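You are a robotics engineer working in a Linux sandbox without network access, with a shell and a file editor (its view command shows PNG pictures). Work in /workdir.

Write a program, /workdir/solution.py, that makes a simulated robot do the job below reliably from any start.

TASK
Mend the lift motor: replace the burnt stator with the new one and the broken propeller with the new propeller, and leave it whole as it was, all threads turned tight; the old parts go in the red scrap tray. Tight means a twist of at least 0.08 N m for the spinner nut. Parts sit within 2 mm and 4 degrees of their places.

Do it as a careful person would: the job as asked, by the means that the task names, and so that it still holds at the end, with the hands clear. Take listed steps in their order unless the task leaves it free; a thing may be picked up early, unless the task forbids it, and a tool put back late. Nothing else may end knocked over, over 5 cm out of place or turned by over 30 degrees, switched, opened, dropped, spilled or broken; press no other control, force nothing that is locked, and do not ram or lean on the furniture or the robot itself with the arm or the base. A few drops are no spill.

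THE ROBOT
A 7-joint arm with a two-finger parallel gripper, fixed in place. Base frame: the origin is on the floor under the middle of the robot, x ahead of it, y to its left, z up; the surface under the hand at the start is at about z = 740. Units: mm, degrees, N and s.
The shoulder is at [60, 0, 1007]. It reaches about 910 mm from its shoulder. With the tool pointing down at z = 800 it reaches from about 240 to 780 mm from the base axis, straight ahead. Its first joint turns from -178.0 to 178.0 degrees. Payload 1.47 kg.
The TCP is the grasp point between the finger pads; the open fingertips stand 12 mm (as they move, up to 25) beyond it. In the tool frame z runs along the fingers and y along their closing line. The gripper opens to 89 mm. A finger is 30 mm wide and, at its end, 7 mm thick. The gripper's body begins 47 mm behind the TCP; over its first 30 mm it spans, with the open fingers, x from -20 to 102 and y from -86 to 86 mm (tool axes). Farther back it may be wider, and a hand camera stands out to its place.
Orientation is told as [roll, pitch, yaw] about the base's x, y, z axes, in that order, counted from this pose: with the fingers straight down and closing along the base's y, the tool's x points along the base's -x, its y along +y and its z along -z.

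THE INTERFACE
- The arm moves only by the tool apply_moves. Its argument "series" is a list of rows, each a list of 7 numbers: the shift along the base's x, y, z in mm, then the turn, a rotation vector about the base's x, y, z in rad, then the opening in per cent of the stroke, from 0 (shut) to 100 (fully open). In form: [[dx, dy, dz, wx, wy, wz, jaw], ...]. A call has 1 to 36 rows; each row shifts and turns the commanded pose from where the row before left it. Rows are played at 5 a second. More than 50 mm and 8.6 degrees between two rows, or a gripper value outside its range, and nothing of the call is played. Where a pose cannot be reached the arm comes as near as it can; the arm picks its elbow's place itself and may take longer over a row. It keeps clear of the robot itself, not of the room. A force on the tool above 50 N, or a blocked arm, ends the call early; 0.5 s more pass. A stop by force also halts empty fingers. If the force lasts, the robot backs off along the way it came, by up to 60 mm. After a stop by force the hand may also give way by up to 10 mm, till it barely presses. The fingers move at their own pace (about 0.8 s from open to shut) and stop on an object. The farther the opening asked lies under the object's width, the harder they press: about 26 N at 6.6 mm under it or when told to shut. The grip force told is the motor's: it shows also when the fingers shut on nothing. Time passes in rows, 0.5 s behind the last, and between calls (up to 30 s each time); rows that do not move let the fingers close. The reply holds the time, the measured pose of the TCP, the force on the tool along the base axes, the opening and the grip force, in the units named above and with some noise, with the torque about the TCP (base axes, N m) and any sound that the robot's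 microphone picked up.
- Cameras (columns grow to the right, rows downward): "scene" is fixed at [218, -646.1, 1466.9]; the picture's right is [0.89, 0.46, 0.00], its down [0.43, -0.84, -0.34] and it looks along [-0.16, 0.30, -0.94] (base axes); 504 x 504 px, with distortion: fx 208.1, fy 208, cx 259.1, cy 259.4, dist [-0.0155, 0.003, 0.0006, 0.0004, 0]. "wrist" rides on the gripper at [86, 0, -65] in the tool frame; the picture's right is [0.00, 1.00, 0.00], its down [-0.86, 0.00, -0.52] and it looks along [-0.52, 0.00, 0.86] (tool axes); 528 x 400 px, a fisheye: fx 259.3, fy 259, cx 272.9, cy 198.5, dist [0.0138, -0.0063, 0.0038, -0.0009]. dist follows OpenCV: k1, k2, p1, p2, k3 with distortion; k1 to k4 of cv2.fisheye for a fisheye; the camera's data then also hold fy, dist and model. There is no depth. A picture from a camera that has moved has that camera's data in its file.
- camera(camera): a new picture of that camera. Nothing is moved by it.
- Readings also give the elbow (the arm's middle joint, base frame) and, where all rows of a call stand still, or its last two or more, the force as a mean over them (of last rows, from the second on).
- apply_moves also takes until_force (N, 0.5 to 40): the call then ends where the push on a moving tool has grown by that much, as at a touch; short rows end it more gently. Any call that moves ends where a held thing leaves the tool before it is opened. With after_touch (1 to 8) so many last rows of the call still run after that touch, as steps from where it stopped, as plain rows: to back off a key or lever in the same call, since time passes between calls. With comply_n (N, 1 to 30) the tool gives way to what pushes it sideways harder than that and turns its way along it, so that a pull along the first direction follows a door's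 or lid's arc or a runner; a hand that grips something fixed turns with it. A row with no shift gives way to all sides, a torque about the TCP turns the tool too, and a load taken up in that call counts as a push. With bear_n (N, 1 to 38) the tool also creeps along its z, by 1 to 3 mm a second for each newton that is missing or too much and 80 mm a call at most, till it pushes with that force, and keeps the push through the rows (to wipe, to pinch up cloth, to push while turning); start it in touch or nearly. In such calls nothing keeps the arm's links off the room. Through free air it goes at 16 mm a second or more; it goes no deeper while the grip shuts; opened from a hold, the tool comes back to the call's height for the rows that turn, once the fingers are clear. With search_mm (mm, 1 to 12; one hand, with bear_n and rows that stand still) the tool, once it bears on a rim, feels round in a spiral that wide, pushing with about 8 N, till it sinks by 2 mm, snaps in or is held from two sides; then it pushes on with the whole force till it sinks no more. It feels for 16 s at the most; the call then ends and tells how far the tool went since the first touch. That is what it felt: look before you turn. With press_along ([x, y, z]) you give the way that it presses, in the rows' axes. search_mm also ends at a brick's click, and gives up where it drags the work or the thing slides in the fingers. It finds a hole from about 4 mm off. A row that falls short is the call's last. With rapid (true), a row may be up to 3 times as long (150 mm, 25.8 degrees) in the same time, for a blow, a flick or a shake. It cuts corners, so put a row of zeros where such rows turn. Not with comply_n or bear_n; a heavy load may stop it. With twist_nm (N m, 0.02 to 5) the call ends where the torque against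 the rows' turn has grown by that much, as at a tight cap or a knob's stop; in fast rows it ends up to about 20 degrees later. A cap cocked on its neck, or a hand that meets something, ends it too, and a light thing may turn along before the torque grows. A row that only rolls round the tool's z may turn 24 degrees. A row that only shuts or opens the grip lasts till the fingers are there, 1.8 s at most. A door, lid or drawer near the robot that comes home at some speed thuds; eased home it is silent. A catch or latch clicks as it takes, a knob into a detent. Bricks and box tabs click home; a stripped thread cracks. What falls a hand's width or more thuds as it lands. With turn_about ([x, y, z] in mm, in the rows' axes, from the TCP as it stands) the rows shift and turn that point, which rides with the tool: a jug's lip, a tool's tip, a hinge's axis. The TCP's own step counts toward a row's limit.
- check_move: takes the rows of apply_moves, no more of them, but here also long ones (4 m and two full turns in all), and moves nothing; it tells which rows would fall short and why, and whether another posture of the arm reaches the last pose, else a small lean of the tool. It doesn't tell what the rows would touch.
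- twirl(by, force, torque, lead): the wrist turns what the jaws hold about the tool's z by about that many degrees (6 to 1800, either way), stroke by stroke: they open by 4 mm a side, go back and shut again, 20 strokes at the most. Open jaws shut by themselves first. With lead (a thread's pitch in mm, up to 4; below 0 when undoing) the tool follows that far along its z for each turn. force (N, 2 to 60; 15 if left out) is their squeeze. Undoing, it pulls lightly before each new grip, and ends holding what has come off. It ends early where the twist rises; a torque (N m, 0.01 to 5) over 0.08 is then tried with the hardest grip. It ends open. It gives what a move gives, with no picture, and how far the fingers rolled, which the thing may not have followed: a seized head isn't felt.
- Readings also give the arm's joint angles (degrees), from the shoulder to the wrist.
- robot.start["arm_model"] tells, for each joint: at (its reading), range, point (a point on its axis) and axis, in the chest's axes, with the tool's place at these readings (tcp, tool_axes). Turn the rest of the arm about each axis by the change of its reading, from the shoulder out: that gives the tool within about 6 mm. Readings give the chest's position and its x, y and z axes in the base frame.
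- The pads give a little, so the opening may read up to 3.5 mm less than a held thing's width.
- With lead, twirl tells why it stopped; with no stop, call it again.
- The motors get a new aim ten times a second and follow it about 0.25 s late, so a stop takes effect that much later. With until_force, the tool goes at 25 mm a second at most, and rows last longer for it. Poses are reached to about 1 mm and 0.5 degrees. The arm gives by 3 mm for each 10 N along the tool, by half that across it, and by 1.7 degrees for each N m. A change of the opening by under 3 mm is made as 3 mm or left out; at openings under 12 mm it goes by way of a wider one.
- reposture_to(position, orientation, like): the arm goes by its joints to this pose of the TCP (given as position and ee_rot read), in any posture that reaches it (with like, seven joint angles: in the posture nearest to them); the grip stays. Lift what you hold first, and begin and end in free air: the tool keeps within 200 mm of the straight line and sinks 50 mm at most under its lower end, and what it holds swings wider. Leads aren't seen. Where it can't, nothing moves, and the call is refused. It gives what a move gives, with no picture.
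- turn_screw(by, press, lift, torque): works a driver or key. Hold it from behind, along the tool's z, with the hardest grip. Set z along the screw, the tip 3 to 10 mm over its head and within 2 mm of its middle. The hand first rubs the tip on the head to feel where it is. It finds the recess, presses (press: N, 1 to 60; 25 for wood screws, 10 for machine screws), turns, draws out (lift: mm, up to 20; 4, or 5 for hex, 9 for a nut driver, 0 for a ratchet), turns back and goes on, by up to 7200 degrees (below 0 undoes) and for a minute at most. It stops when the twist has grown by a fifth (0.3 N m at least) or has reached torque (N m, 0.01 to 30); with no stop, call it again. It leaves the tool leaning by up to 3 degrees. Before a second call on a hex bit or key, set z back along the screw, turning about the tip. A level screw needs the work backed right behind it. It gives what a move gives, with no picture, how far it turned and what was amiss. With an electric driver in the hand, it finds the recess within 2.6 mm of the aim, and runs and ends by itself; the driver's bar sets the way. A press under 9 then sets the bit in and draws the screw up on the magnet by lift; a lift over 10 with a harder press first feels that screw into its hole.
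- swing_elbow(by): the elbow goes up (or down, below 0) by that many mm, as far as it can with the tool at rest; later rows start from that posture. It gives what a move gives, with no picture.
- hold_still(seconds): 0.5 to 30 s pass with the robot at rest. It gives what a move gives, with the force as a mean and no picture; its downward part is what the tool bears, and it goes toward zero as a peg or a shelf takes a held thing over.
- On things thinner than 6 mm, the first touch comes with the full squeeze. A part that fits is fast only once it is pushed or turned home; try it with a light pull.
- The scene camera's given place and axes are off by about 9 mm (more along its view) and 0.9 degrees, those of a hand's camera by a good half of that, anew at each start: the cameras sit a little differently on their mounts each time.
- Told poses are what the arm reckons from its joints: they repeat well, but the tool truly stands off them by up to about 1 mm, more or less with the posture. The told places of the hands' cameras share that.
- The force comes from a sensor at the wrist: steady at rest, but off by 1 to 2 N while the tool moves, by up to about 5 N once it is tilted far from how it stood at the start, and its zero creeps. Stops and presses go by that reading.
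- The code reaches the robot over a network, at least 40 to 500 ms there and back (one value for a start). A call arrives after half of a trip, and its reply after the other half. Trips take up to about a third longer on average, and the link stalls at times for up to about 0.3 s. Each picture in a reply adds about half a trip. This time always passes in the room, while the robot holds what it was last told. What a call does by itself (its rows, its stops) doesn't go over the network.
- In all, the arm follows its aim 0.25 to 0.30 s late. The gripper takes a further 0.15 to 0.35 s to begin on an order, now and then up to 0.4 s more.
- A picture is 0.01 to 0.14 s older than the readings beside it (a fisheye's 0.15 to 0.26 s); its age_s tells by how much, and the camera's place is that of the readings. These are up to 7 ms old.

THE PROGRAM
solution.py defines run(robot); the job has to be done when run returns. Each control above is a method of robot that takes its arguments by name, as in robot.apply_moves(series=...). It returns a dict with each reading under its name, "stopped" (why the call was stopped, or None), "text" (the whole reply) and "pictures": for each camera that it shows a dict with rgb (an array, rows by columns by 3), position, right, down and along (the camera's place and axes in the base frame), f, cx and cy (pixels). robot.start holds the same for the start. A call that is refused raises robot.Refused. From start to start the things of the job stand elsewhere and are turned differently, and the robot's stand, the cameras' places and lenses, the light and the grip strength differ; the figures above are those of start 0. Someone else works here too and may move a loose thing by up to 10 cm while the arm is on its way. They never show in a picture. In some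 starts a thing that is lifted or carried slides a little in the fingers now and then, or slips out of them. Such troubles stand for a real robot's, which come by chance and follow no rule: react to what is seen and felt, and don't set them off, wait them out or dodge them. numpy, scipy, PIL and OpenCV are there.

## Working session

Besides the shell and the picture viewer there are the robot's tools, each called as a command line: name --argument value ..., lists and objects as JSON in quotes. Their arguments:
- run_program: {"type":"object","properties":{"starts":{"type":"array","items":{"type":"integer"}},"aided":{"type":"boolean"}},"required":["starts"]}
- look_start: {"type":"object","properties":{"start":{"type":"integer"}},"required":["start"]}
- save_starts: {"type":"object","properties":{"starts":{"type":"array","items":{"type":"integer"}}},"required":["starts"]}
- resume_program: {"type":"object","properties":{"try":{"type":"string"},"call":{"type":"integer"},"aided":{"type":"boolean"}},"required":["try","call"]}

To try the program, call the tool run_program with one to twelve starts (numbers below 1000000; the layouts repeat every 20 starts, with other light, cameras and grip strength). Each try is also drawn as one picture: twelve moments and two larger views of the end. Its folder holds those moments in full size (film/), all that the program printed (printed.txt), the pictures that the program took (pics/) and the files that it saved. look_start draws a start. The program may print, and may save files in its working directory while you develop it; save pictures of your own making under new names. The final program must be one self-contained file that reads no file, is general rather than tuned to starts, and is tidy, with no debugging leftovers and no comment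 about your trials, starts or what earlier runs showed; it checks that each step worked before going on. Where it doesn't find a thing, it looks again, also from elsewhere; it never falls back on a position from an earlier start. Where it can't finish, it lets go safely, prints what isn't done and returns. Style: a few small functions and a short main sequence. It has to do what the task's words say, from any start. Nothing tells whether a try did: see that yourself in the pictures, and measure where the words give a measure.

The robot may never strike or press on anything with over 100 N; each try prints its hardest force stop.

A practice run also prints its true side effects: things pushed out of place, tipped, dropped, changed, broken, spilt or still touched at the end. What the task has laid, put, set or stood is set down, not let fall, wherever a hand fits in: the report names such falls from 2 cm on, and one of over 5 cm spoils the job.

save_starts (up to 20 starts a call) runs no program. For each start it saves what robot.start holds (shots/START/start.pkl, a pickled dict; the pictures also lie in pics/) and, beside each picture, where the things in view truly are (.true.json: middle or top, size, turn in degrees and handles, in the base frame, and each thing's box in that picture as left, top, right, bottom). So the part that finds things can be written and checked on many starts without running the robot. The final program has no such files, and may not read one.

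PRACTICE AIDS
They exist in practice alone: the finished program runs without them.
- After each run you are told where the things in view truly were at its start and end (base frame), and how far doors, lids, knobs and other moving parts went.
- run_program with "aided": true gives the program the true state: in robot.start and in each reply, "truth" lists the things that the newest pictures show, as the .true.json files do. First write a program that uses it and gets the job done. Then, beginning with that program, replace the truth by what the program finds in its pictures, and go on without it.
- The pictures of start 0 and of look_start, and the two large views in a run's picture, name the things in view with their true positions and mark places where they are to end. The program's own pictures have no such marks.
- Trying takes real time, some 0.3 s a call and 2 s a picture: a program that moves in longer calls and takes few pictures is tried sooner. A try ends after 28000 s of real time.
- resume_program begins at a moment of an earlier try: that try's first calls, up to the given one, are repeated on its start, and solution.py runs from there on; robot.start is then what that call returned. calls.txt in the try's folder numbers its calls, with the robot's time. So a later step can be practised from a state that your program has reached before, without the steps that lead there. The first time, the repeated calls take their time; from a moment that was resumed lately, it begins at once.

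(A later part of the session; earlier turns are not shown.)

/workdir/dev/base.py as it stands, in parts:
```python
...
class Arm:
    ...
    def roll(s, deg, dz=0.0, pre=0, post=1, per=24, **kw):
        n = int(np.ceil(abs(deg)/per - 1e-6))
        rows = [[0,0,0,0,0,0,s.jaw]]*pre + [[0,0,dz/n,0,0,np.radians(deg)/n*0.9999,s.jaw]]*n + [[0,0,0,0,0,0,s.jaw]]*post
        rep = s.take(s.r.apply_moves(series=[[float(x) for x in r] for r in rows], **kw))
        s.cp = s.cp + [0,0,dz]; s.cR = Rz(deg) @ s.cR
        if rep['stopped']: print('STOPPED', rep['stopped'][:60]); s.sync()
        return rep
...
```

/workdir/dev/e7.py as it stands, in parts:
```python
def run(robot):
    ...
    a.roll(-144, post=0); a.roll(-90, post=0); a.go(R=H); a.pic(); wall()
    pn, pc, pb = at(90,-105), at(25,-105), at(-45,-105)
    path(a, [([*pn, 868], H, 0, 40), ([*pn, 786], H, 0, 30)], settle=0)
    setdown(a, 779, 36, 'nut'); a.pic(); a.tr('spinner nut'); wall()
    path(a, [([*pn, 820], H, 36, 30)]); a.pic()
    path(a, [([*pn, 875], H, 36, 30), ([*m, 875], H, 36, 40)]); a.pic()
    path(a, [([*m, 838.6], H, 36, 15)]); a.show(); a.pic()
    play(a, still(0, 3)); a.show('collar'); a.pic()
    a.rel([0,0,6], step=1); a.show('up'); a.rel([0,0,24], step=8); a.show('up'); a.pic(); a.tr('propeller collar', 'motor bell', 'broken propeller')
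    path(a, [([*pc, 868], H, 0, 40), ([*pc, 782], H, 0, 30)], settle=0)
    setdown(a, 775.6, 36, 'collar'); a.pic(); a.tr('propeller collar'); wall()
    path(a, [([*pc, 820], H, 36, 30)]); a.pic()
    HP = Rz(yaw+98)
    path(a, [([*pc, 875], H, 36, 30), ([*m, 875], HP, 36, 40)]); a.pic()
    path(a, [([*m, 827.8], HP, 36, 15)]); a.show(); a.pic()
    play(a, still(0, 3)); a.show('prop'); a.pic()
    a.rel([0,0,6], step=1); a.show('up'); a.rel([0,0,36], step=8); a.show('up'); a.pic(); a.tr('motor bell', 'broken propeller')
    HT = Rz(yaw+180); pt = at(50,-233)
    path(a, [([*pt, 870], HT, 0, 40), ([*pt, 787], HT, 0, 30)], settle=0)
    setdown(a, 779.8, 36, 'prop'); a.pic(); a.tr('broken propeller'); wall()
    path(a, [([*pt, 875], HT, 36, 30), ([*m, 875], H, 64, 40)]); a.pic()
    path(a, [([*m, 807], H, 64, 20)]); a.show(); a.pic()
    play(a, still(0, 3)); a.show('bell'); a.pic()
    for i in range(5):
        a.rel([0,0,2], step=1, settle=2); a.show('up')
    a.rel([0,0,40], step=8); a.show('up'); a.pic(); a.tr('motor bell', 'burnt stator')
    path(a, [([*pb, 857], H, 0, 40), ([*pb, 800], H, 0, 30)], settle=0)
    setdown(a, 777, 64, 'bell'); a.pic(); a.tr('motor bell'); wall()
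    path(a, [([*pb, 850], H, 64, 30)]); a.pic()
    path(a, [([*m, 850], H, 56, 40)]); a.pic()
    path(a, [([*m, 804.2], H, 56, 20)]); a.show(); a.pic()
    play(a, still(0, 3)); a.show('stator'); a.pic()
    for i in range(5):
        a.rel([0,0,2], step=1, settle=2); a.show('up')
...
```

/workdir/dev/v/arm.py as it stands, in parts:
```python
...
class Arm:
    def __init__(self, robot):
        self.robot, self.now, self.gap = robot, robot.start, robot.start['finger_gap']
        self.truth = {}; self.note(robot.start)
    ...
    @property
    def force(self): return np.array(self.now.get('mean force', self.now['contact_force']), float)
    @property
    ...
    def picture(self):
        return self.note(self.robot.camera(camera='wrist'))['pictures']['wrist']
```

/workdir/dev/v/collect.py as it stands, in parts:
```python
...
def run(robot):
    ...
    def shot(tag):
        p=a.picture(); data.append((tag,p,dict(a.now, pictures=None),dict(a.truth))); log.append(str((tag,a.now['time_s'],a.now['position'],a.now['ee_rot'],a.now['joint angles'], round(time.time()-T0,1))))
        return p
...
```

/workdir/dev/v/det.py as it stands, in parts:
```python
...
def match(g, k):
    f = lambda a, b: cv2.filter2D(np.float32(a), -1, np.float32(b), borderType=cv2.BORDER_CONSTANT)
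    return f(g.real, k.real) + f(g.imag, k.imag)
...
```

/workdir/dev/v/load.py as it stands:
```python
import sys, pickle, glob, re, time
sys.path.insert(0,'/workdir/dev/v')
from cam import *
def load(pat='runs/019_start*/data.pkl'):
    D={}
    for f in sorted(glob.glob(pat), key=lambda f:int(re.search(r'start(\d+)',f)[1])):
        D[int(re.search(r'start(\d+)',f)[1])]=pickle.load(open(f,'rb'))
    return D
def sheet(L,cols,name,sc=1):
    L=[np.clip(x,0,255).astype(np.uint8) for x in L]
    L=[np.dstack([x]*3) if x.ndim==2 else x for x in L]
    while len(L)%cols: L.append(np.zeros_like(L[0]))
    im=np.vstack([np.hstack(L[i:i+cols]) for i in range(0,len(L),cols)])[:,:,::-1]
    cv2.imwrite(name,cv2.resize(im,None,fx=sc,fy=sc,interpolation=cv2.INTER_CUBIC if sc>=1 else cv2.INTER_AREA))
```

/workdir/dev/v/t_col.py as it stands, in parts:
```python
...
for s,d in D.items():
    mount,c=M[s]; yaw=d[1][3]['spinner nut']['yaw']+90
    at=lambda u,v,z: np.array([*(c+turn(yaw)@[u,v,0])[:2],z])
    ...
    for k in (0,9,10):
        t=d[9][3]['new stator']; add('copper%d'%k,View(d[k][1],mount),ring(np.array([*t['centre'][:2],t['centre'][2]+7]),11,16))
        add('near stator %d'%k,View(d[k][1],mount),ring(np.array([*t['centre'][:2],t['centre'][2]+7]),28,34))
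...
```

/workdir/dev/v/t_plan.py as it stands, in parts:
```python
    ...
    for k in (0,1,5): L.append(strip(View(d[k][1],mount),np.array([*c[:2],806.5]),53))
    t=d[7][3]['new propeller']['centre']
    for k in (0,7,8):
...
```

View /workdir/view/a.png

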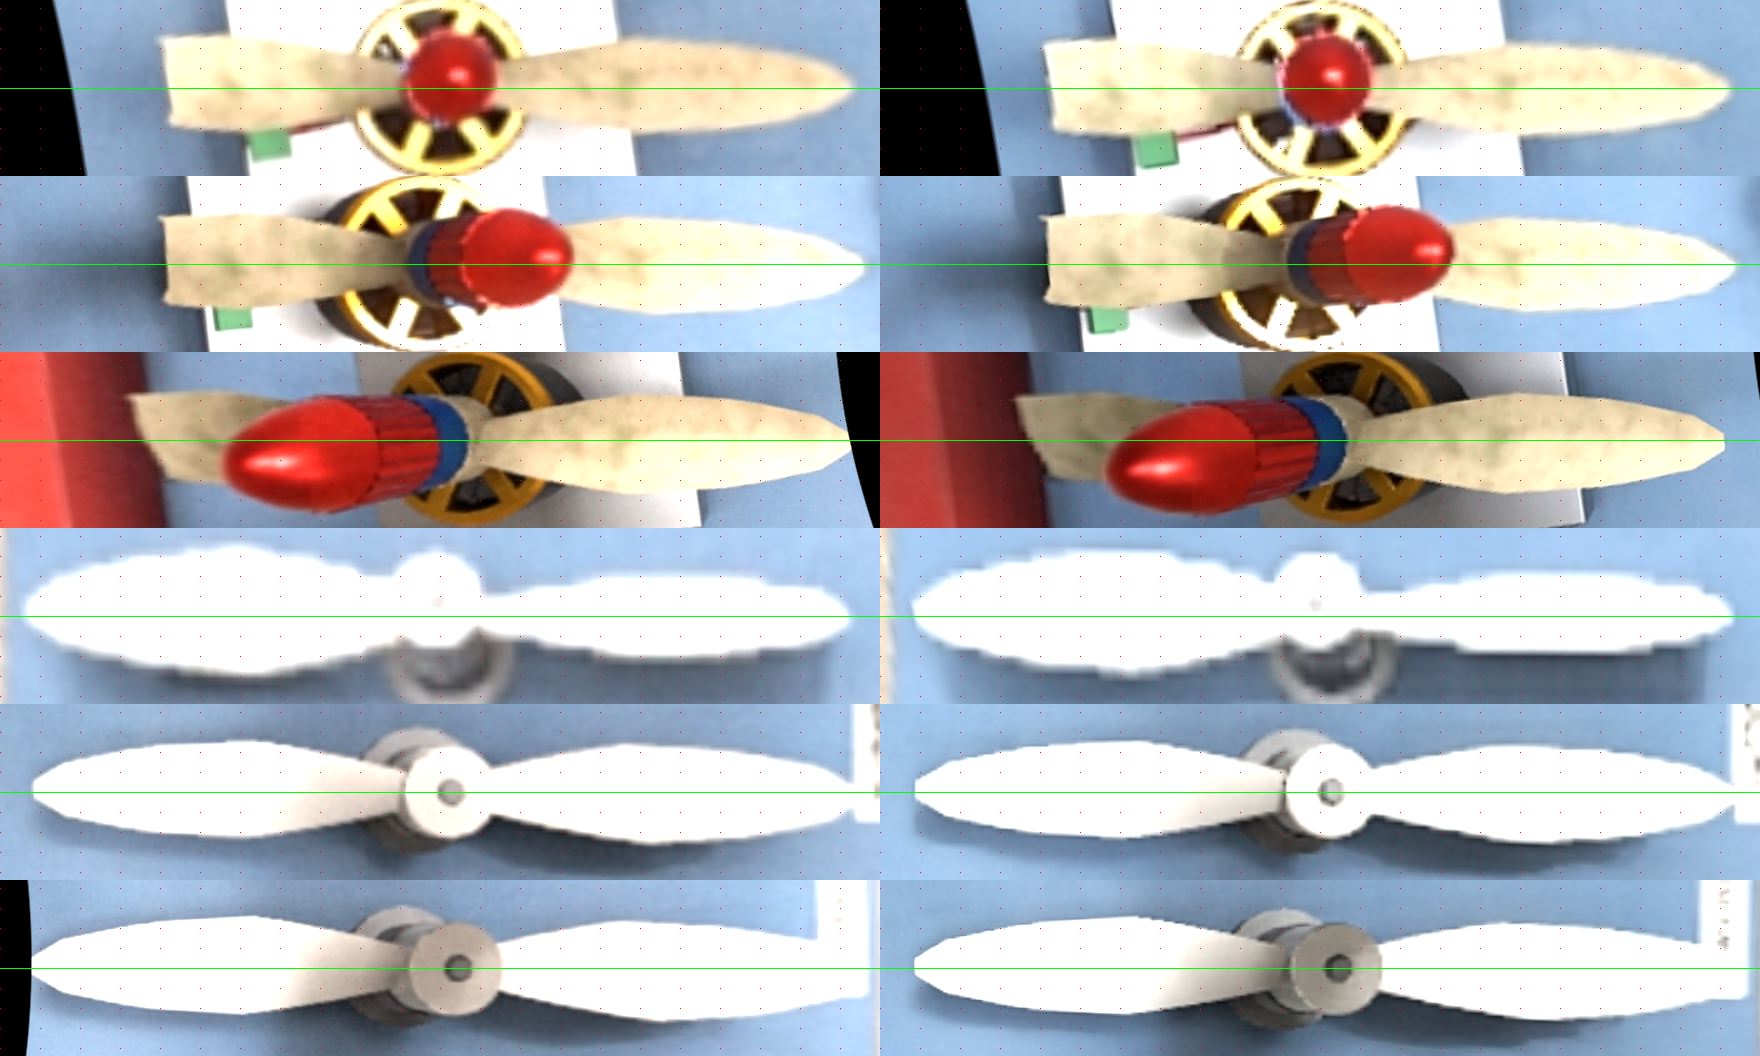

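```bash
cd /workdir && cat > dev/sol.py <<'EOF'
"""Mends the lift motor: strips it, scraps the old stator and propeller, rebuilds it with the new ones.

Lengths are in mm and angles in degrees. Places on the board are (u, v) from the motor's
axis: u points away from the robot, v away from the scrap tray.
"""
from dataclasses import dataclass

import cv2
import numpy as np
from scipy.optimize import least_squares
from scipy.spatial.transform import Rotation as Rot

# Heights of what a part can rest on.
TABLE = 740.0
BOARD = TABLE + 9
TRAY_FLOOR, TRAY_RIM = BOARD + 4, BOARD + 24
PEG, BLOCK, POST = BOARD + 12, BOARD + 18, BOARD + 44

# Rectangles as (u from, u to, v from, v to).
BOARD_SIZE, BLOCK_SIZE, TRAY_SIZE = (-95, 165, -275, 275), (-42, 42, -55, 55), (-122, 122, -57, 57)
WORK_AREA = (-330, 185, -335, 335)

# Colours as ranges of hue, saturation and value.
RED = (-15, 14), (0.5, 1), (0.12, 9)
COPPER = (12, 31), (0.44, 1), (0.2, 9)
GOLD = (30, 62), (0.45, 1), (0.2, 9)
BEIGE = (25, 55), (0.18, 0.45), (0.15, 9)
PALE_BLUE = (185, 235), (0.1, 0.5), (0.25, 9)
DEEP_BLUE = (180, 235), (0.48, 1), (0.15, 9)
WHITE = (0, 360), (0, 0.22), (0.3, 9)
BLACK = (0, 360), (0, 1), (0, 0.27)
BOARD_RGB = np.array([118.0, 143.0, 170.0])

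SHOULDER = np.array([60.0, 0.0, 1007.0])
FINGER = 25.0  # from the TCP to the tips of the nearly shut fingers
GIVE = np.array([0.15, 0.15, 0.3])  # mm per N
STROKE, THREAD_PITCH, THREAD_TURNS = 300.0, 1.0, 6.3
UPRIGHT = np.eye(3)
TRIES = 6


class Setback(Exception):
    """A step did not work out."""


@dataclass(eq=False)
class Part:
    name: str
    width: float
    height: float
    seat: float  # height of its foot on the motor
    hold: float  # height of the fingertips over its foot
    face: float  # height of the plane in which it is looked for
    outlines: list  # each a stack of discs (radius, height)
    colour: tuple
    band: tuple  # radii between which the colour shows
    repeat: float = 0.0  # it looks the same after this turn; 0 for any
    foot: np.ndarray = None
    tilt: np.ndarray = None
    heading: float = 0.0
    fitted: bool = False


def make_parts():
    """The nut, collar and bell, the broken and new propellers, the burnt and new stators."""
    dome = [[(10.3, 0), (10.3, 12), (9.3, 16), (7.2, 20), (4, 23.5), (0.5, 25)]]
    hub = [[(3, 11)], [(11, 11)]]
    core = [[(6.9, 14)], [(9.1, 14)], [(19.7, 14)]]
    return [
        Part('spinner nut', 20.4, 25, BOARD + 71, 2, 11, dome, RED, (0, 9)),
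        Part('collar', 22, 8, BOARD + 63, 1.8, 8, [[(3.1, 8)], [(11, 8)], [(11, 0), (11, 8)]], DEEP_BLUE, (4, 10)),
        Part('bell', 48, 52, BOARD + 27, 6, 25, [[(20, 25)], [(24, 25)], [(24, 0), (24, 25)]], GOLD, (20, 24)),
        Part('broken propeller', 22, 11, BOARD + 52, 1.8, 11, hub, BEIGE, (4, 10), 180),
        Part('new propeller', 22, 11, BOARD + 52, 1.8, 11, hub, WHITE, (4, 10), 180),
        Part('burnt stator', 40, 14, BOARD + 29, 1.5, 14, core, BLACK, (10, 18)),
        Part('new stator', 40, 14, BOARD + 29, 1.5, 14, core, COPPER, (10, 17), 30),
    ]


# ---------------------------------------------------------------- geometry

def turn(yaw):
    return Rot.from_euler('z', yaw, degrees=True).as_matrix()


def attitude(pose):
    return Rot.from_euler('xyz', pose[3:], degrees=True)


def wrap(angle, period=360.0):
    return (angle + period / 2) % period - period / 2


def bearing(place):
    return np.degrees(np.arctan2(place[1] - SHOULDER[1], place[0] - SHOULDER[0]))


def raised(pose, by):
    return pose + by * np.eye(len(pose))[2]


def inside(u, v, box):
    return (u > box[0]) & (u < box[1]) & (v > box[2]) & (v < box[3])


def border(box):
    corners = np.array([[box[0], box[2]], [box[1], box[2]], [box[1], box[3]], [box[0], box[3]]], float)
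    return np.vstack([np.linspace(a, b, 70) for a, b in zip(corners, np.roll(corners, 1, 0))])


def hand_pose(place, yaw):
    """Fingertips at a place, pointing down, and leaning outward as far as the reach needs."""
    wrist = max(place[2], 850) + 272 - SHOULDER[2]
    short = np.linalg.norm(place[:2] - SHOULDER[:2]) - 76 - np.sqrt(640 ** 2 - wrist ** 2)
    lean, way = max(short, 0) / 4.7, np.radians(bearing(place) - yaw)
    yaw = bearing(place) + (yaw - bearing(place)) % 360
    return np.array([*place, lean * np.sin(way), -lean * np.cos(way), yaw])


# ---------------------------------------------------------------- seeing

class View:
    """A picture of the hand's camera. `mount` corrects its told place and axes, `gain` its colours."""

    def __init__(self, picture, mount, gain):
        self.told, self.mount = picture, mount
        self.rgb = np.float32(picture['rgb'] * gain)
        self.axes = np.array([picture[name] for name in ('right', 'down', 'along')])

    @property
    def eye(self):
        return self.told['position'] + self.mount[:3] @ self.axes

    def pixels(self, points):
        q = (points - self.eye) @ (Rot.from_rotvec(self.mount[3:]).as_matrix() @ self.axes).T
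        r = np.hypot(q[..., 0], q[..., 1]) + 1e-9
        angle = np.arctan2(r, q[..., 2])
        scale = angle * np.polyval([*self.told['dist'][::-1], 1], angle ** 2) / r
        return q[..., :2] * scale[..., None] * [self.told['f'], self.told['fy']] + [self.told['cx'], self.told['cy']]

    def colours(self, points):
        return cv2.remap(self.rgb, np.float32(self.pixels(points)), None, cv2.INTER_LINEAR)


def grid(half, cell):
    n = int(half / cell)
    y, x = np.mgrid[-n:n + 1, -n:n + 1] * cell
    return np.stack([x, y, 0 * x], -1)


def shows(rgb, colour):
    hue, sat, value = cv2.split(cv2.cvtColor(rgb / 255, cv2.COLOR_RGB2HSV))
    (h0, h1), (s0, s1), (v0, v1) = colour
    return ((hue - h0) % 360 <= h1 - h0) & (sat >= s0) & (sat <= s1) & (value >= v0) & (value <= v1)


def correlate(field, kernel):
    return cv2.filter2D(np.float32(field), -1, np.float32(kernel), borderType=cv2.BORDER_CONSTANT)


def edge_field(rgb, cell):
    """Edges as complex numbers: twice the normal's angle, and a size that nears 1 where they are clear."""
    gy, gx = np.gradient(cv2.GaussianBlur(np.log(rgb + 25), (0, 0), max(0.6, 0.5 / cell)), axis=(0, 1))
    field = ((gx + 1j * gy) ** 2).sum(-1) / min(cell, 1.0) ** 2
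    return field / (abs(field) + 0.06 ** 2)


def outline_kernel(part, eye, cell):
    """The edge field that a part's outlines make in the plane of its face, seen from `eye`."""
    x, y, _ = np.moveaxis(grid(part.width / 2 + 16, cell), -1, 0)
    kernel = 0
    for discs in part.outlines:
        depth = -np.inf
        for radius, height in np.unique(np.linspace(discs, discs[1:] + discs[-1:], 6).reshape(-1, 2), axis=0):
            k = eye[2] / (eye[2] + part.face - height)
            depth = np.maximum(depth, radius * k - np.hypot(x - eye[0] * (1 - k), y - eye[1] * (1 - k)))
        gy, gx = np.gradient(depth / cell)
        weight = np.exp(-0.5 * (depth / max(0.6, 0.7 * cell)) ** 2)
        kernel = kernel + weight / weight.sum() * (gx + 1j * gy) ** 2
    return kernel / len(part.outlines)


def likeness(view, part, foot, tilt, half, cell):
    """Maps of how well a part's outlines and colour match at the places round `foot`."""
    margin = grid(part.width / 2 + 16, cell)
    n = len(margin) // 2
    face = foot + tilt[:, 2] * part.face
    rgb = view.colours(face + grid((int(half / cell) + n + 0.5) * cell, cell) @ tilt.T)
    field, kernel = edge_field(rgb, cell), outline_kernel(part, (view.eye - face) @ tilt, cell)
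    outline = correlate(field.real, kernel.real) + correlate(field.imag, kernel.imag)
    r = np.linalg.norm(margin, axis=-1)
    band, around = (r >= part.band[0]) & (r <= part.band[1]), abs(r - part.width / 2 - 11) < 4
    colour = correlate(shows(rgb, part.colour), band / band.sum() - around / around.sum())
    return np.array([outline[n:-n, n:-n], colour[n:-n, n:-n]])


def pinpoint(views, part, guess, rests, half, cell=0.5):
    """The best match near a guess among the rests (height, tilt): its score, foot and tilt."""
    found = []
    for height, tilt in rests:
        foot = np.array([*guess[:2], height])
        outline, colour = np.mean([likeness(view, part, foot, tilt, half, cell) for view in views], 0)
        score = outline + np.minimum(colour, 0.2) - 0.2
        j, i = np.add(np.unravel_index(score[1:-1, 1:-1].argmax(), score[1:-1, 1:-1].shape), 1)
        finer = [(a - c) / 2 / min(a - 2 * b + c, -1e-6) for a, b, c in (score[j, i - 1:i + 2], score[j - 1:j + 2, i])]
        shift = grid(half, cell)[j, i] + cell * np.clip([*finer, 0], -1, 1)
        found.append((score[j, i], foot + tilt @ shift, tilt))
    return max(found, key=lambda match: match[0])


def candidates(view, part, centre, half, allowed):
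    """The likeliest few places of a part in a wide square."""
    places = centre + grid(half, 1.5)
    score = likeness(view, part, centre, UPRIGHT, half, 1.5).sum(0) * allowed(places)
    for _ in range(3):
        place = places.reshape(-1, 3)[score.argmax()]
        score[np.linalg.norm(places - place, axis=-1) < 25] = 0
        yield place


def find_patches(view, centre, half, cell, yaws, patches):
    """Fits a pattern of coloured rectangles: the share of it that matches, its origin and its yaw."""
    places = centre + grid(half, cell)
    rgb = view.colours(places)
    seen = ~shows(rgb, BLACK)
    votes = [seen * (2.0 * shows(rgb, colour) - 1) for colour, _ in patches]
    pattern = grid(np.abs([box for _, box in patches]).max() * 1.25, cell)
    found = []
    for yaw in yaws:
        u, v, _ = np.moveaxis(pattern @ turn(yaw), -1, 0)
        masks = [inside(u, v, box) for _, box in patches]
        score = sum(map(correlate, votes, masks)) / np.sum(masks)
        found.append((score.max(), places[score > score.max() - 0.002].mean(0), yaw))
    return max(found, key=lambda match: match[0])


def blade_heading(view, foot):
    """The way in which a propeller's blade points; the whole blade, if one is broken."""
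    field = edge_field(view.colours(raised(foot, 5.5) + grid(105, 0.7)), 0.7)
    r = np.r_[-68:-24:2, 24:96:2]
    side = np.interp(abs(r), [14, 48, 72, 93, 102], [6, 12, 10.5, 7, 2])
    ways = np.exp(1j * np.radians(np.arange(0, 360, 0.5)))[:, None]
    at = np.r_[r + 1j * side, r - 1j * side] * ways / 0.7 + len(field) // 2 * (1 + 1j)
    score = -(field[np.rint(at.imag).astype(int), np.rint(at.real).astype(int)] / ways ** 2).real.mean(1)
    return 0.5 * sum(np.roll(score, k) for k in range(-3, 4)).argmax()


def tooth_heading(view, foot):
    """The way in which one of the twelve slots of a stator points."""
    places = grid(17, 0.4)
    spot = places[..., 0] + 1j * places[..., 1]
    dark = -view.colours(raised(foot, 14) + places).sum(-1)[(abs(spot) > 10) & (abs(spot) < 17)]
    spot = spot[(abs(spot) > 10) & (abs(spot) < 17)]
    return np.degrees(np.angle(((dark - dark.mean()) * (spot / abs(spot)) ** 12).sum())) / 12


def calibrate(views, nut, mount):
    """Fits the camera's mount and the nut's place to views of the nut from several sides."""
    for half in (16, 3, 2):
        matches = [pinpoint([view], nut, nut.foot, [(nut.seat, UPRIGHT)], half, 0.4) for view in views]
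        seen = [view.pixels(raised(match[1], nut.face)) for view, match in zip(views, matches)]

        def misfit(x):
            mount[:], nut.foot = x[2:], np.array([*x[:2], nut.seat])
            off = [view.pixels(raised(nut.foot, nut.face)) - pixel for view, pixel in zip(views, seen)]
            return np.r_[np.ravel(off) / 0.5, x[2:5] / 4, x[5:] / np.radians(0.4)]

        rest = misfit(least_squares(misfit, np.r_[nut.foot[:2], mount], x_scale='jac').x)
    if min(match[0] for match in matches) < 0.45 or abs(rest[:-6]).max() > 3:
        raise Setback('the views of the spinner nut do not agree')


# ---------------------------------------------------------------- moving

class Arm:
    """Moves the point between the fingertips. A pose is (x, y, z, roll, pitch, yaw)."""

    def __init__(self, robot):
        self.robot, self.now, self.gap = robot, robot.start, robot.start['finger_gap']

    @property
    def pose(self):
        pose = np.array([*self.now['position'], *self.now['ee_rot']], float)
        pose[:3] += attitude(pose).apply([0, 0, -FINGER])
        rough = 180 + bearing(pose) - self.now['joint angles'][6]
        pose[5] = rough + wrap(pose[5] - rough)
        return pose

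    def rows(self, poses, step=45.0):
        """Rows that lead through the poses, from where the hand would stand if nothing pushed it."""
        here = self.pose - [*GIVE * self.now.get('mean force', self.now['contact_force']), 0, 0, 0]
        path = [here]
        for there in poses:
            way = there - path[-1]
            count = max(np.linalg.norm(way[:3]) / step, abs(way[3:]).sum() / 8, 1)
            path += list(np.linspace(path[-1], there, int(np.ceil(count)) + 1)[1:])
        tcp = [pose[:3] + attitude(pose).apply([0, 0, FINGER]) for pose in path]
        return [[*tcp[k + 1] - tcp[k], *(attitude(path[k + 1]) * attitude(path[k]).inv()).as_rotvec(), self.gap]
                for k in range(len(path) - 1)]

    def still(self, count=1):
        return [[0, 0, 0, 0, 0, 0, self.gap]] * count

    def jaws(self, gap):
        self.gap = gap
        return self.still()

    def spin(self, angle, rise=0.0, step=23.9):
        count = int(abs(angle) / step) + 1
        return [[0, 0, rise / count, 0, 0, np.radians(angle) / count, self.gap]] * count

    def play(self, rows, **how):
        """Plays rows; tells whether they ended at the touch or twist asked for."""
        series = [[*map(float, row[:6]), min(100.0, float(row[6]) / 0.889)] for row in rows]
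        for first in range(0, len(series), 36):
            self.now = self.robot.apply_moves(series=series[first:first + 36], **how)
            stopped = self.now['stopped']
            if stopped and (not how or 'left' in stopped):
                raise Setback(stopped)
            if stopped:
                return True
        return False

    def move(self, *poses, step=45.0, rest=0):
        self.play(self.rows(poses, step) + self.still(rest))

    def feel(self, pose, force=3.0, step=2.5):
        """Goes gently toward a pose; tells whether something stopped the hand on the way."""
        return self.play(self.rows([pose], step), until_force=force)

    def trim(self, pose):
        """Works off what the joints fell short of a pose, sideways."""
        for _ in range(3):
            if np.linalg.norm((pose - self.pose)[:2]) > 0.35:
                self.move(np.array([*pose[:2], *self.pose[2:]]))

    def unwind(self, pose):
        """Goes to a pose by the joints, into a posture with the elbow up and room to roll both ways."""
        self.now = self.robot.reposture_to(
            position=list(map(float, pose[:3] + attitude(pose).apply([0, 0, FINGER]))),
            orientation=list(map(float, wrap(pose[3:]))),
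            like=[float(bearing(pose)), 20, 0, 85, 0, 75, float(180 + bearing(pose) - pose[5])])


# ---------------------------------------------------------------- the job

class Job:
    def __init__(self, robot):
        self.arm = Arm(robot)
        self.mount, self.gain = np.zeros(6), np.ones(3)
        self.parts = make_parts()
        self.nut, self.collar, self.bell, self.broken, self.propeller, self.burnt, self.stator = self.parts
        self.axis, self.yaw, self.tray = None, 0.0, None
        self.held, self.grip = None, None  # the part in the fingers, and its foot in the hand's axes

    # ---- places

    def at(self, u, v, z):
        return np.array([*(self.axis + turn(self.yaw) @ [u, v, 0])[:2], z])

    def in_area(self, places):
        u, v, _ = np.moveaxis((places - self.axis) @ turn(self.yaw), -1, 0)
        return inside(u, v, WORK_AREA)

    def lying(self):
        return [part for part in self.parts if part is not self.held and part.foot is not None]

    def clear_height(self):
        """Height of the fingertips at which they and what they hold pass over everything on the board."""
        return 16 + max(POST, *(part.foot[2] + part.height for part in self.lying()))

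    def obstacles(self, apart):
        """Points on the top edges of all that the hand has to stay off while it takes a part."""
        beside = [((-95, 165, 340, 400), TABLE + 84), ((195, 200, -170, 170), BOARD), ((245, 250, -170, 170), POST + 30)]
        fixed = [(BOARD_SIZE, BOARD), (BLOCK_SIZE, BLOCK), ((-7, 7, -7, 7), POST), *beside]
        shapes = [(border(box), self.axis, self.yaw, top) for box, top in fixed]
        shapes.append((border(TRAY_SIZE), *self.tray, TRAY_RIM))
        for part in self.lying():
            if part is not apart:
                length, radius = 101 if part.repeat == 180 else part.width / 2, part.width / 2
                shapes.append((border((-length, length, -radius, radius)), part.foot, part.heading, part.foot[2] + part.height))
        return np.vstack([np.c_[centre[:2] + edge @ turn(yaw)[:2, :2].T, np.full(len(edge), top)]
                          for edge, centre, yaw, top in shapes])

    def roomy_yaw(self, part, yaws):
        """The first of the hand's yaws that leaves room round a part, or else the one that leaves most."""
        points = self.obstacles(part) - raised(part.foot, part.hold)

        def room(yaw):
            x, y, z = (points[points[:, 2] > -1] @ turn(yaw)).T
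            across = abs(y) - part.width / 2 - np.interp(z, [0, 30, 70], [15, 20, 65])
            along = np.maximum(x - np.where(z > 62, 45, 16), -x - np.where(z > 62, 115, 16))
            return min(5, np.maximum(across, along).min())

        return max((yaw for yaw in yaws if abs(wrap(yaw - bearing(part.foot) - 180)) < 150), key=room)

    def free_spot(self):
        """A place on the table in front of the board with no part near it."""
        spots = [self.at(-150, v, TABLE) for v in (-50, -115, -180, -245, 15, 80, 145)]
        return max(spots, key=lambda spot: min(60, *(np.linalg.norm((spot - part.foot)[:2]) for part in self.lying())))

    # ---- looking

    def look(self):
        return View(self.arm.robot.camera(camera='wrist')['pictures']['wrist'], self.mount, self.gain)

    def travel(self, pose, rest=0):
        """Goes to a pose over the top of everything."""
        here, height = self.arm.pose, self.clear_height()
        start, end = raised(here, max(height - here[2], 0)), raised(pose, max(height - pose[2], 0))
        self.arm.move(*[start][:int(start[2] > here[2] + 2)], end, *[pose][:int(end[2] > pose[2])], rest=rest)

    def find_board(self):
        """Finds the board, looking about if need be; gives a view of it from above."""
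        patches = [(PALE_BLUE, (-95, 165, -150, 275)), (RED, (-87, 157, -266, -150))]
        view = View(self.arm.robot.start['pictures']['wrist'], self.mount, self.gain)
        for way in np.radians([-45, 0, -90, 45, 90]):
            share, self.axis, self.yaw = find_patches(view, np.array([*view.eye[:2], BOARD]), 900, 8, range(-180, 180, 4), patches)
            if share > 0.2:
                self.arm.unwind(hand_pose(self.at(-20, 30, TABLE + 280), self.yaw + 180))
                self.arm.play(self.arm.jaws(89) + self.arm.still())
                view = self.look()
                share, self.axis, self.yaw = find_patches(view, self.axis, 450, 4, self.yaw + np.arange(-10, 10.5), patches)
                if share > 0.6:
                    return view
            place = SHOULDER + [400 * np.cos(way), 400 * np.sin(way), 50]
            self.arm.unwind(hand_pose(place, np.degrees(way) + 180))
            view = self.look()
        raise Setback('the blue board is nowhere in sight')

    def find_motor(self):
        """Finds the motor and the new parts, and calibrates the camera on the spinner nut."""
        self.mount[:], self.gain[:] = 0, 1
        overview = self.find_board()
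        rgb = overview.colours(self.at(35, 0, BOARD) + grid(125, 4))
        self.gain[:] = BOARD_RGB / np.median(rgb[shows(rgb, PALE_BLUE)], 0)
        self.gain /= self.gain.mean()
        overview = View(overview.told, self.mount, self.gain)
        self.nut.foot = next(candidates(overview, self.nut, self.at(0, 0, self.nut.seat), 40, self.in_area))
        self.arm.move(hand_pose(raised(self.nut.foot, 60), self.yaw + 180), rest=1)
        views = [self.look()]
        score, self.nut.foot, _ = pinpoint(views, self.nut, self.nut.foot, [(self.nut.seat, UPRIGHT)], 25)
        if score < 0.4:
            raise Setback('the spinner nut is not in sight')
        self.arm.move(hand_pose(raised(self.nut.foot, 8), self.yaw + 180))
        for angle in (90, -90, -90):
            self.arm.play(self.arm.spin(angle) + self.arm.still(2))
            views.append(self.look())
        calibrate(views, self.nut, self.mount)
        self.axis, self.tray = self.nut.foot, (self.at(35, -208, TRAY_RIM), self.yaw)
        for part in (self.nut, self.collar, self.broken, self.bell, self.burnt):
            part.foot, part.tilt, part.fitted = self.at(0, 0, part.seat), UPRIGHT, True
        self.broken.heading = self.wanted_heading = blade_heading(views[1], self.broken.foot)
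        for part in (self.stator, self.propeller):
            self.search(part, overview, self.at(-70, 0, BOARD), 340)

    def rests(self, part):
        """The heights and tilts at which a part may lie."""
        level = [TABLE, BOARD, TRAY_FLOOR, BLOCK, part.seat] + [PEG] * (part is self.propeller)
        slanted = [turn(way) @ Rot.from_euler('y', 21, degrees=True).as_matrix() @ turn(-way) for way in range(0, 360, 45)]
        return [(height, UPRIGHT) for height in level] + [(TABLE + 7, self.tilted(tilt)) for tilt in slanted]

    def tilted(self, tilt):
        return turn(self.yaw) @ tilt @ turn(-self.yaw)

    def search(self, part, view, centre, half):
        """Looks for a part in a wide square of one view, and notes its place if it is there."""
        others = [other.foot for other in self.lying() if other is not part]

        def allowed(places):
            return self.in_area(places)

        matches = [pinpoint([view], part, place, self.rests(part), 12, 1.0)
                   for place in candidates(view, part, np.array([*centre[:2], BOARD]), half, allowed)]
        score, foot, tilt = max(matches, key=lambda match: match[0])
        if score > 0.35:
            part.foot, part.tilt = foot, tilt
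        return score > 0.35

    def survey(self, part):
        """Looks for a part from high above, from one side after another."""
        for v, yaw in ((30, 180), (150, 90), (-130, 270), (0, 90), (0, 270)):
            self.travel(hand_pose(self.at(-40, v, TABLE + 250), self.yaw + yaw), rest=1)
            if self.search(part, self.look(), self.at(-70, 0, BOARD), 340):
                return
        raise Setback(f'the {part.name} is nowhere in sight')

    def locate(self, part, yaws):
        """Finds a loose part exactly, by two views from above it."""
        for attempt in range(3):
            if attempt or part.foot is None:
                self.survey(part)
            yaw = self.roomy_yaw(part, yaws)
            self.travel(hand_pose(np.array([*part.foot[:2], self.clear_height() + 45]), yaw), rest=1)
            views = [self.look()]
            if not self.search(part, views[0], part.foot, 125):
                continue
            self.travel(hand_pose(raised(part.foot, part.height + 18), self.roomy_yaw(part, yaws)), rest=1)
            views.append(self.look())
            score, foot, tilt = pinpoint(views, part, part.foot, self.rests(part), 12)
            if score > 0.4:
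                _, part.foot, part.tilt = pinpoint(views[1:], part, foot, [(foot[2], tilt)], 2, 0.4)
                if part.repeat:
                    part.heading = (blade_heading if part.repeat == 180 else tooth_heading)(views[1], part.foot)
                return
        raise Setback(f'the {part.name} cannot be made out')

    def seen_at(self, part, foot, within):
        """Whether a new picture shows a part upright at a place."""
        score, found, _ = pinpoint([self.look()], part, foot, [(foot[2], UPRIGHT)], 8)
        return score > 0.3 and np.linalg.norm(found - foot) < within

    def find_tray(self):
        for u, height in ((-20, 870), (-40, 960)):
            self.travel(hand_pose(self.at(u, -205, height), self.yaw + 270), rest=1)
            share, *tray = find_patches(self.look(), self.tray[0], 280, 2.5, self.tray[1] + np.arange(-40, 41, 2), [(RED, TRAY_SIZE)])
            if share > 0.4:
                self.tray = tray
                return
        raise Setback('the scrap tray is not in sight')

    # ---- taking and putting

    def check_grip(self, part):
        if abs(self.arm.now['finger_gap'] - part.width) > 3:
            raise Setback(f'the {part.name} is not in the fingers')

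    def grasp(self, part, yaw):
        arm, pose = self.arm, hand_pose(raised(part.foot, part.hold), yaw)
        arm.gap = part.width + 14
        self.travel(raised(pose, min(part.height, 28) + 6))
        if arm.feel(pose, 4, 5) and arm.pose[2] > pose[2] + 5:
            raise Setback(f'the fingers met something over the {part.name}')
        arm.trim(pose)
        before = arm.pose
        arm.play(arm.jaws(0))
        self.check_grip(part)
        self.note_grip(part, before)

    def note_grip(self, part, pose):
        self.held, part.fitted = part, False
        self.grip = attitude(pose).inv().apply(part.foot - pose[:3]) * [1, 0, 1]
        self.grip_pitch, self.grip_turn = pose[4], part.heading - pose[5]

    def lift(self):
        """Draws the held part straight up, off whatever it sits on."""
        arm, start = self.arm, self.arm.pose
        slow = arm.rows([raised(start, 8)], 2)
        rise = max(self.clear_height() - start[2] - 8, 10)
        count = int(rise / 12) + 1
        arm.play(slow + [[0, 0, rise / count, 0, 0, 0, arm.gap]] * count)
        self.check_grip(self.held)

    def take(self, part, yaws):
        """Takes a part from the motor or from wherever it lies, with the first yaw that suits."""
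        if self.held is part:
            return
        if not part.fitted:
            self.arm.gap = max(part.width + 14, 60)
            self.locate(part, yaws)
        if part.repeat == 180:
            yaws = sorted(part.heading + np.array([0, 180]), key=lambda yaw: abs(wrap(yaw - yaws[0])))
        elif part.tilt[2, 2] < 0.99:
            yaws = np.degrees(np.arctan2(*part.tilt[1::-1, 2])) + np.array([0, 180, 15, -15, 165, 195])
        self.grasp(part, yaws[0] if part.fitted else self.roomy_yaw(part, yaws))
        self.lift()

    def holding_pose(self, foot, yaw):
        """The pose that puts the held part's foot at a place, as level as it was when taken."""
        pose = hand_pose(foot, yaw)
        if not pose[3:5].any():
            pose[4] = self.grip_pitch
        pose[:3] -= attitude(pose).apply(self.grip)
        return pose

    def release(self, foot, play=12):
        """Lets go of the held part, which rests at `foot`, and rises clear of it."""
        arm, part, pose = self.arm, self.held, self.arm.pose
        part.foot, part.tilt, part.heading = foot, UPRIGHT, pose[5] + self.grip_turn
        self.held = None
        arm.play(arm.jaws(part.width + play) + arm.rows([raised(pose, part.height + 16)], 20) + arm.still())

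    def lay(self, foot, yaw, play=12):
        """Sets the held part down by touch."""
        arm, pose = self.arm, self.holding_pose(foot, yaw)
        self.travel(raised(pose, 12))
        self.check_grip(self.held)
        if not arm.feel(raised(pose, -8)) or arm.pose[2] > pose[2] + 9:
            raise Setback(f'the {self.held.name} found no rest')
        self.release(np.array([*(arm.pose[:3] + attitude(arm.pose).apply(self.grip))[:2], foot[2]]), play)

    def park(self):
        self.lay(self.free_spot(), self.yaw + 270)

    def usual_yaws(self, part):
        first = {self.stator: 90, self.propeller: 180}.get(part, 270)
        return self.yaw + first + np.array(sorted(range(-180, 180, 15), key=abs))

    def insert(self, part, yaw):
        """Lowers the held part onto the post or shaft; tells how far over its seat it came to rest."""
        arm, pose = self.arm, self.holding_pose(self.at(0, 0, part.seat), yaw)
        entry = (self.bell.seat + self.bell.height if self.bell.fitted else POST) - part.seat
        self.travel(raised(pose, entry + 10), rest=1)
        self.check_grip(part)
        if not self.seen_at(part, arm.pose[:3] + attitude(arm.pose).apply(self.grip), 2):
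            raise Setback(f'the {part.name} has moved in the fingers')
        arm.move(raised(pose, entry + 3))
        arm.trim(pose)
        arm.feel(raised(pose, -3), 4)
        if arm.pose[2] - pose[2] > entry / 2:
            arm.play(arm.still(5), bear_n=8, search_mm=4, press_along=[0, 0, -1])
        if arm.pose[2] - pose[2] > 4:
            raise Setback(f'the {part.name} does not go on')

    def snap_bell(self):
        """Presses on the shaft with the shut fingers till the bell snaps onto the post."""
        arm, pose = self.arm, hand_pose(self.at(0, 0, self.bell.seat + self.bell.height), self.yaw + 270)
        arm.move(raised(pose, 8))
        arm.play(arm.jaws(0))
        if not arm.feel(raised(pose, -4)):
            raise Setback('the shaft is not where it should be')
        for force in (23, 30, 37):
            arm.play(arm.still(8), bear_n=force, comply_n=1)
            if 'snap' in arm.now['text']:
                break
        arm.play([[0, 0, 15, 0, 0, 0, 0]] * 3)

    # ---- the nut

    def regrip_nut(self, height, yaw):
        """Rows that let go of the nut, roll the hand back and take hold again."""
        arm, pose = self.arm, self.arm.pose
        rows = arm.jaws(30) + arm.spin(yaw - pose[5])
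        return rows + arm.rows([np.array([*self.at(0, 0, height + self.nut.hold), *pose[3:]])]) + arm.still() + arm.jaws(0)

    def nut_is_free(self):
        """Pulls too lightly to draw the bell off its post."""
        return not self.arm.feel(raised(self.arm.pose, 3.5), 1.6, 0.5)

    def unscrew(self):
        arm, nut = self.arm, self.nut
        yaw, rise = bearing(self.axis) + 180 - STROKE / 2, THREAD_PITCH * STROKE / 360
        arm.gap = 34
        arm.move(hand_pose(raised(nut.foot, nut.hold), arm.pose[5]))
        for stroke in range(12):
            arm.play(self.regrip_nut(nut.foot[2], yaw) + arm.spin(STROKE, rise) + arm.still(2))
            self.check_grip(nut)
            nut.foot = self.at(0, 0, min(nut.foot[2] + rise, nut.seat + THREAD_TURNS * THREAD_PITCH))
            pose = arm.pose
            if (stroke + 1) * STROKE > THREAD_TURNS * 360 and self.nut_is_free():
                self.note_grip(nut, pose)
                return self.lift()
        raise Setback('the spinner nut does not come off')

    def start_nut(self):
        """Sets the held nut on the shaft and turns it till the thread has taken it."""
        arm, nut = self.arm, self.nut
        entry = self.at(0, 0, nut.seat + THREAD_TURNS * THREAD_PITCH)
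        pose = self.holding_pose(entry, bearing(self.axis) + 180 + STROKE / 2)
        self.travel(raised(pose, 12), rest=1)
        self.check_grip(nut)
        if not self.seen_at(nut, arm.pose[:3] + attitude(arm.pose).apply(self.grip), 2):
            raise Setback('the spinner nut has moved in the fingers')
        arm.move(raised(pose, 4))
        arm.trim(pose)
        arm.feel(raised(pose, -5), 2, 1.5)
        arm.play(arm.still(2) + arm.spin(-STROKE) + arm.still(2), bear_n=3)
        if self.nut_is_free():
            raise Setback('the thread did not take the spinner nut')
        self.held, nut.fitted, nut.foot = None, True, raised(entry, -THREAD_PITCH * STROKE / 360)

    def tighten(self):
        arm, nut = self.arm, self.nut
        yaw, sink = bearing(self.axis) + 180 + STROKE / 2, THREAD_PITCH * STROKE / 360
        stiff = False
        for _ in range(14):
            arm.play(self.regrip_nut(nut.foot[2], yaw))
            self.check_grip(nut)
            if stiff and arm.play(arm.spin(-90, step=3), twist_nm=0.17):
                break
            stiff = not stiff and arm.play(arm.spin(-STROKE, -sink) + arm.still(2), twist_nm=0.1)
            nut.foot = self.at(0, 0, max(nut.seat, nut.foot[2] - sink * (yaw - arm.pose[5]) / STROKE))
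        else:
            raise Setback('the spinner nut does not get tight')
        arm.play(arm.jaws(50) + arm.rows([raised(arm.pose, 35)], 20) + arm.still())
        if not self.seen_at(nut, self.at(0, 0, nut.seat), 1.5):
            raise Setback('the spinner nut is not down on its seat')

    # ---- the steps

    def put_aside(self, part):
        if part is self.nut and part.fitted:
            self.unscrew()
        self.take(part, self.usual_yaws(part))
        self.park()

    def scrap(self, part):
        self.take(part, self.usual_yaws(part))
        self.find_tray()
        centre, yaw = self.tray
        place, yaw = ((-30, 15), yaw + 180) if part is self.broken else ((-55, -25), yaw + 270)
        self.lay(np.array([*(centre + turn(self.tray[1]) @ [*place, 0])[:2], TRAY_FLOOR]), yaw, 9)

    def fit(self, part):
        self.take(part, self.usual_yaws(part))
        if part.tilt[2, 2] < 0.99:
            self.park()
            self.take(part, self.usual_yaws(self.bell))
        yaw = self.yaw + 270
        if part.repeat:
            yaw += wrap((self.wanted_heading if part is self.propeller else self.yaw) - self.grip_turn - yaw, part.repeat)
        self.insert(part, yaw)
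        self.release(self.at(0, 0, part.seat), 14)
        part.fitted = self.seen_at(part, part.foot, 2.5)
        if not part.fitted:
            raise Setback(f'the {part.name} is not on its seat')

    def screw_on(self):
        if not self.nut.fitted:
            self.take(self.nut, self.usual_yaws(self.nut))
            self.start_nut()
        self.tighten()

    def recover(self):
        """After a setback: sets down what is still held, and leaves the open hand in free air."""
        arm = self.arm
        if self.held and abs(arm.now['finger_gap'] - self.held.width) < 6:
            self.lift()
            return self.park()
        if self.held:
            self.held.foot, self.held = np.array([*arm.pose[:2], BOARD]), None
        arm.play(arm.jaws(max(arm.gap, arm.now['finger_gap'] + 10)) + arm.rows([raised(arm.pose, 40)], 20))

    def persist(self, step, *args):
        """Tries a step till it works; tells whether it did."""
        for _ in range(TRIES):
            try:
                step(*args)
                return True
            except (Setback, self.arm.robot.Refused) as setback:
                print('Setback:', setback)
            for _ in range(3):
                try:
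                    self.recover()
                    break
                except (Setback, self.arm.robot.Refused) as setback:
                    print('Setback:', setback)
        return False


def run(robot):
    job = Job(robot)
    steps = [
        ('find the motor', job.find_motor),
        ('take off the spinner nut', job.put_aside, job.nut),
        ('take off the collar', job.put_aside, job.collar),
        ('scrap the broken propeller', job.scrap, job.broken),
        ('take off the bell', job.put_aside, job.bell),
        ('scrap the burnt stator', job.scrap, job.burnt),
        ('fit the new stator', job.fit, job.stator),
        ('fit the bell', job.fit, job.bell),
        ('snap the bell home', job.snap_bell),
        ('fit the new propeller', job.fit, job.propeller),
        ('fit the collar', job.fit, job.collar),
        ('screw the spinner nut tight', job.screw_on),
    ]
    while steps and job.persist(*steps[0][1:]):
        steps.pop(0)
    job.arm.move(raised(job.arm.pose, 80))
    print('Not done: ' + '; '.join(step[0] for step in steps) if steps else 'The motor is mended.')
EOF
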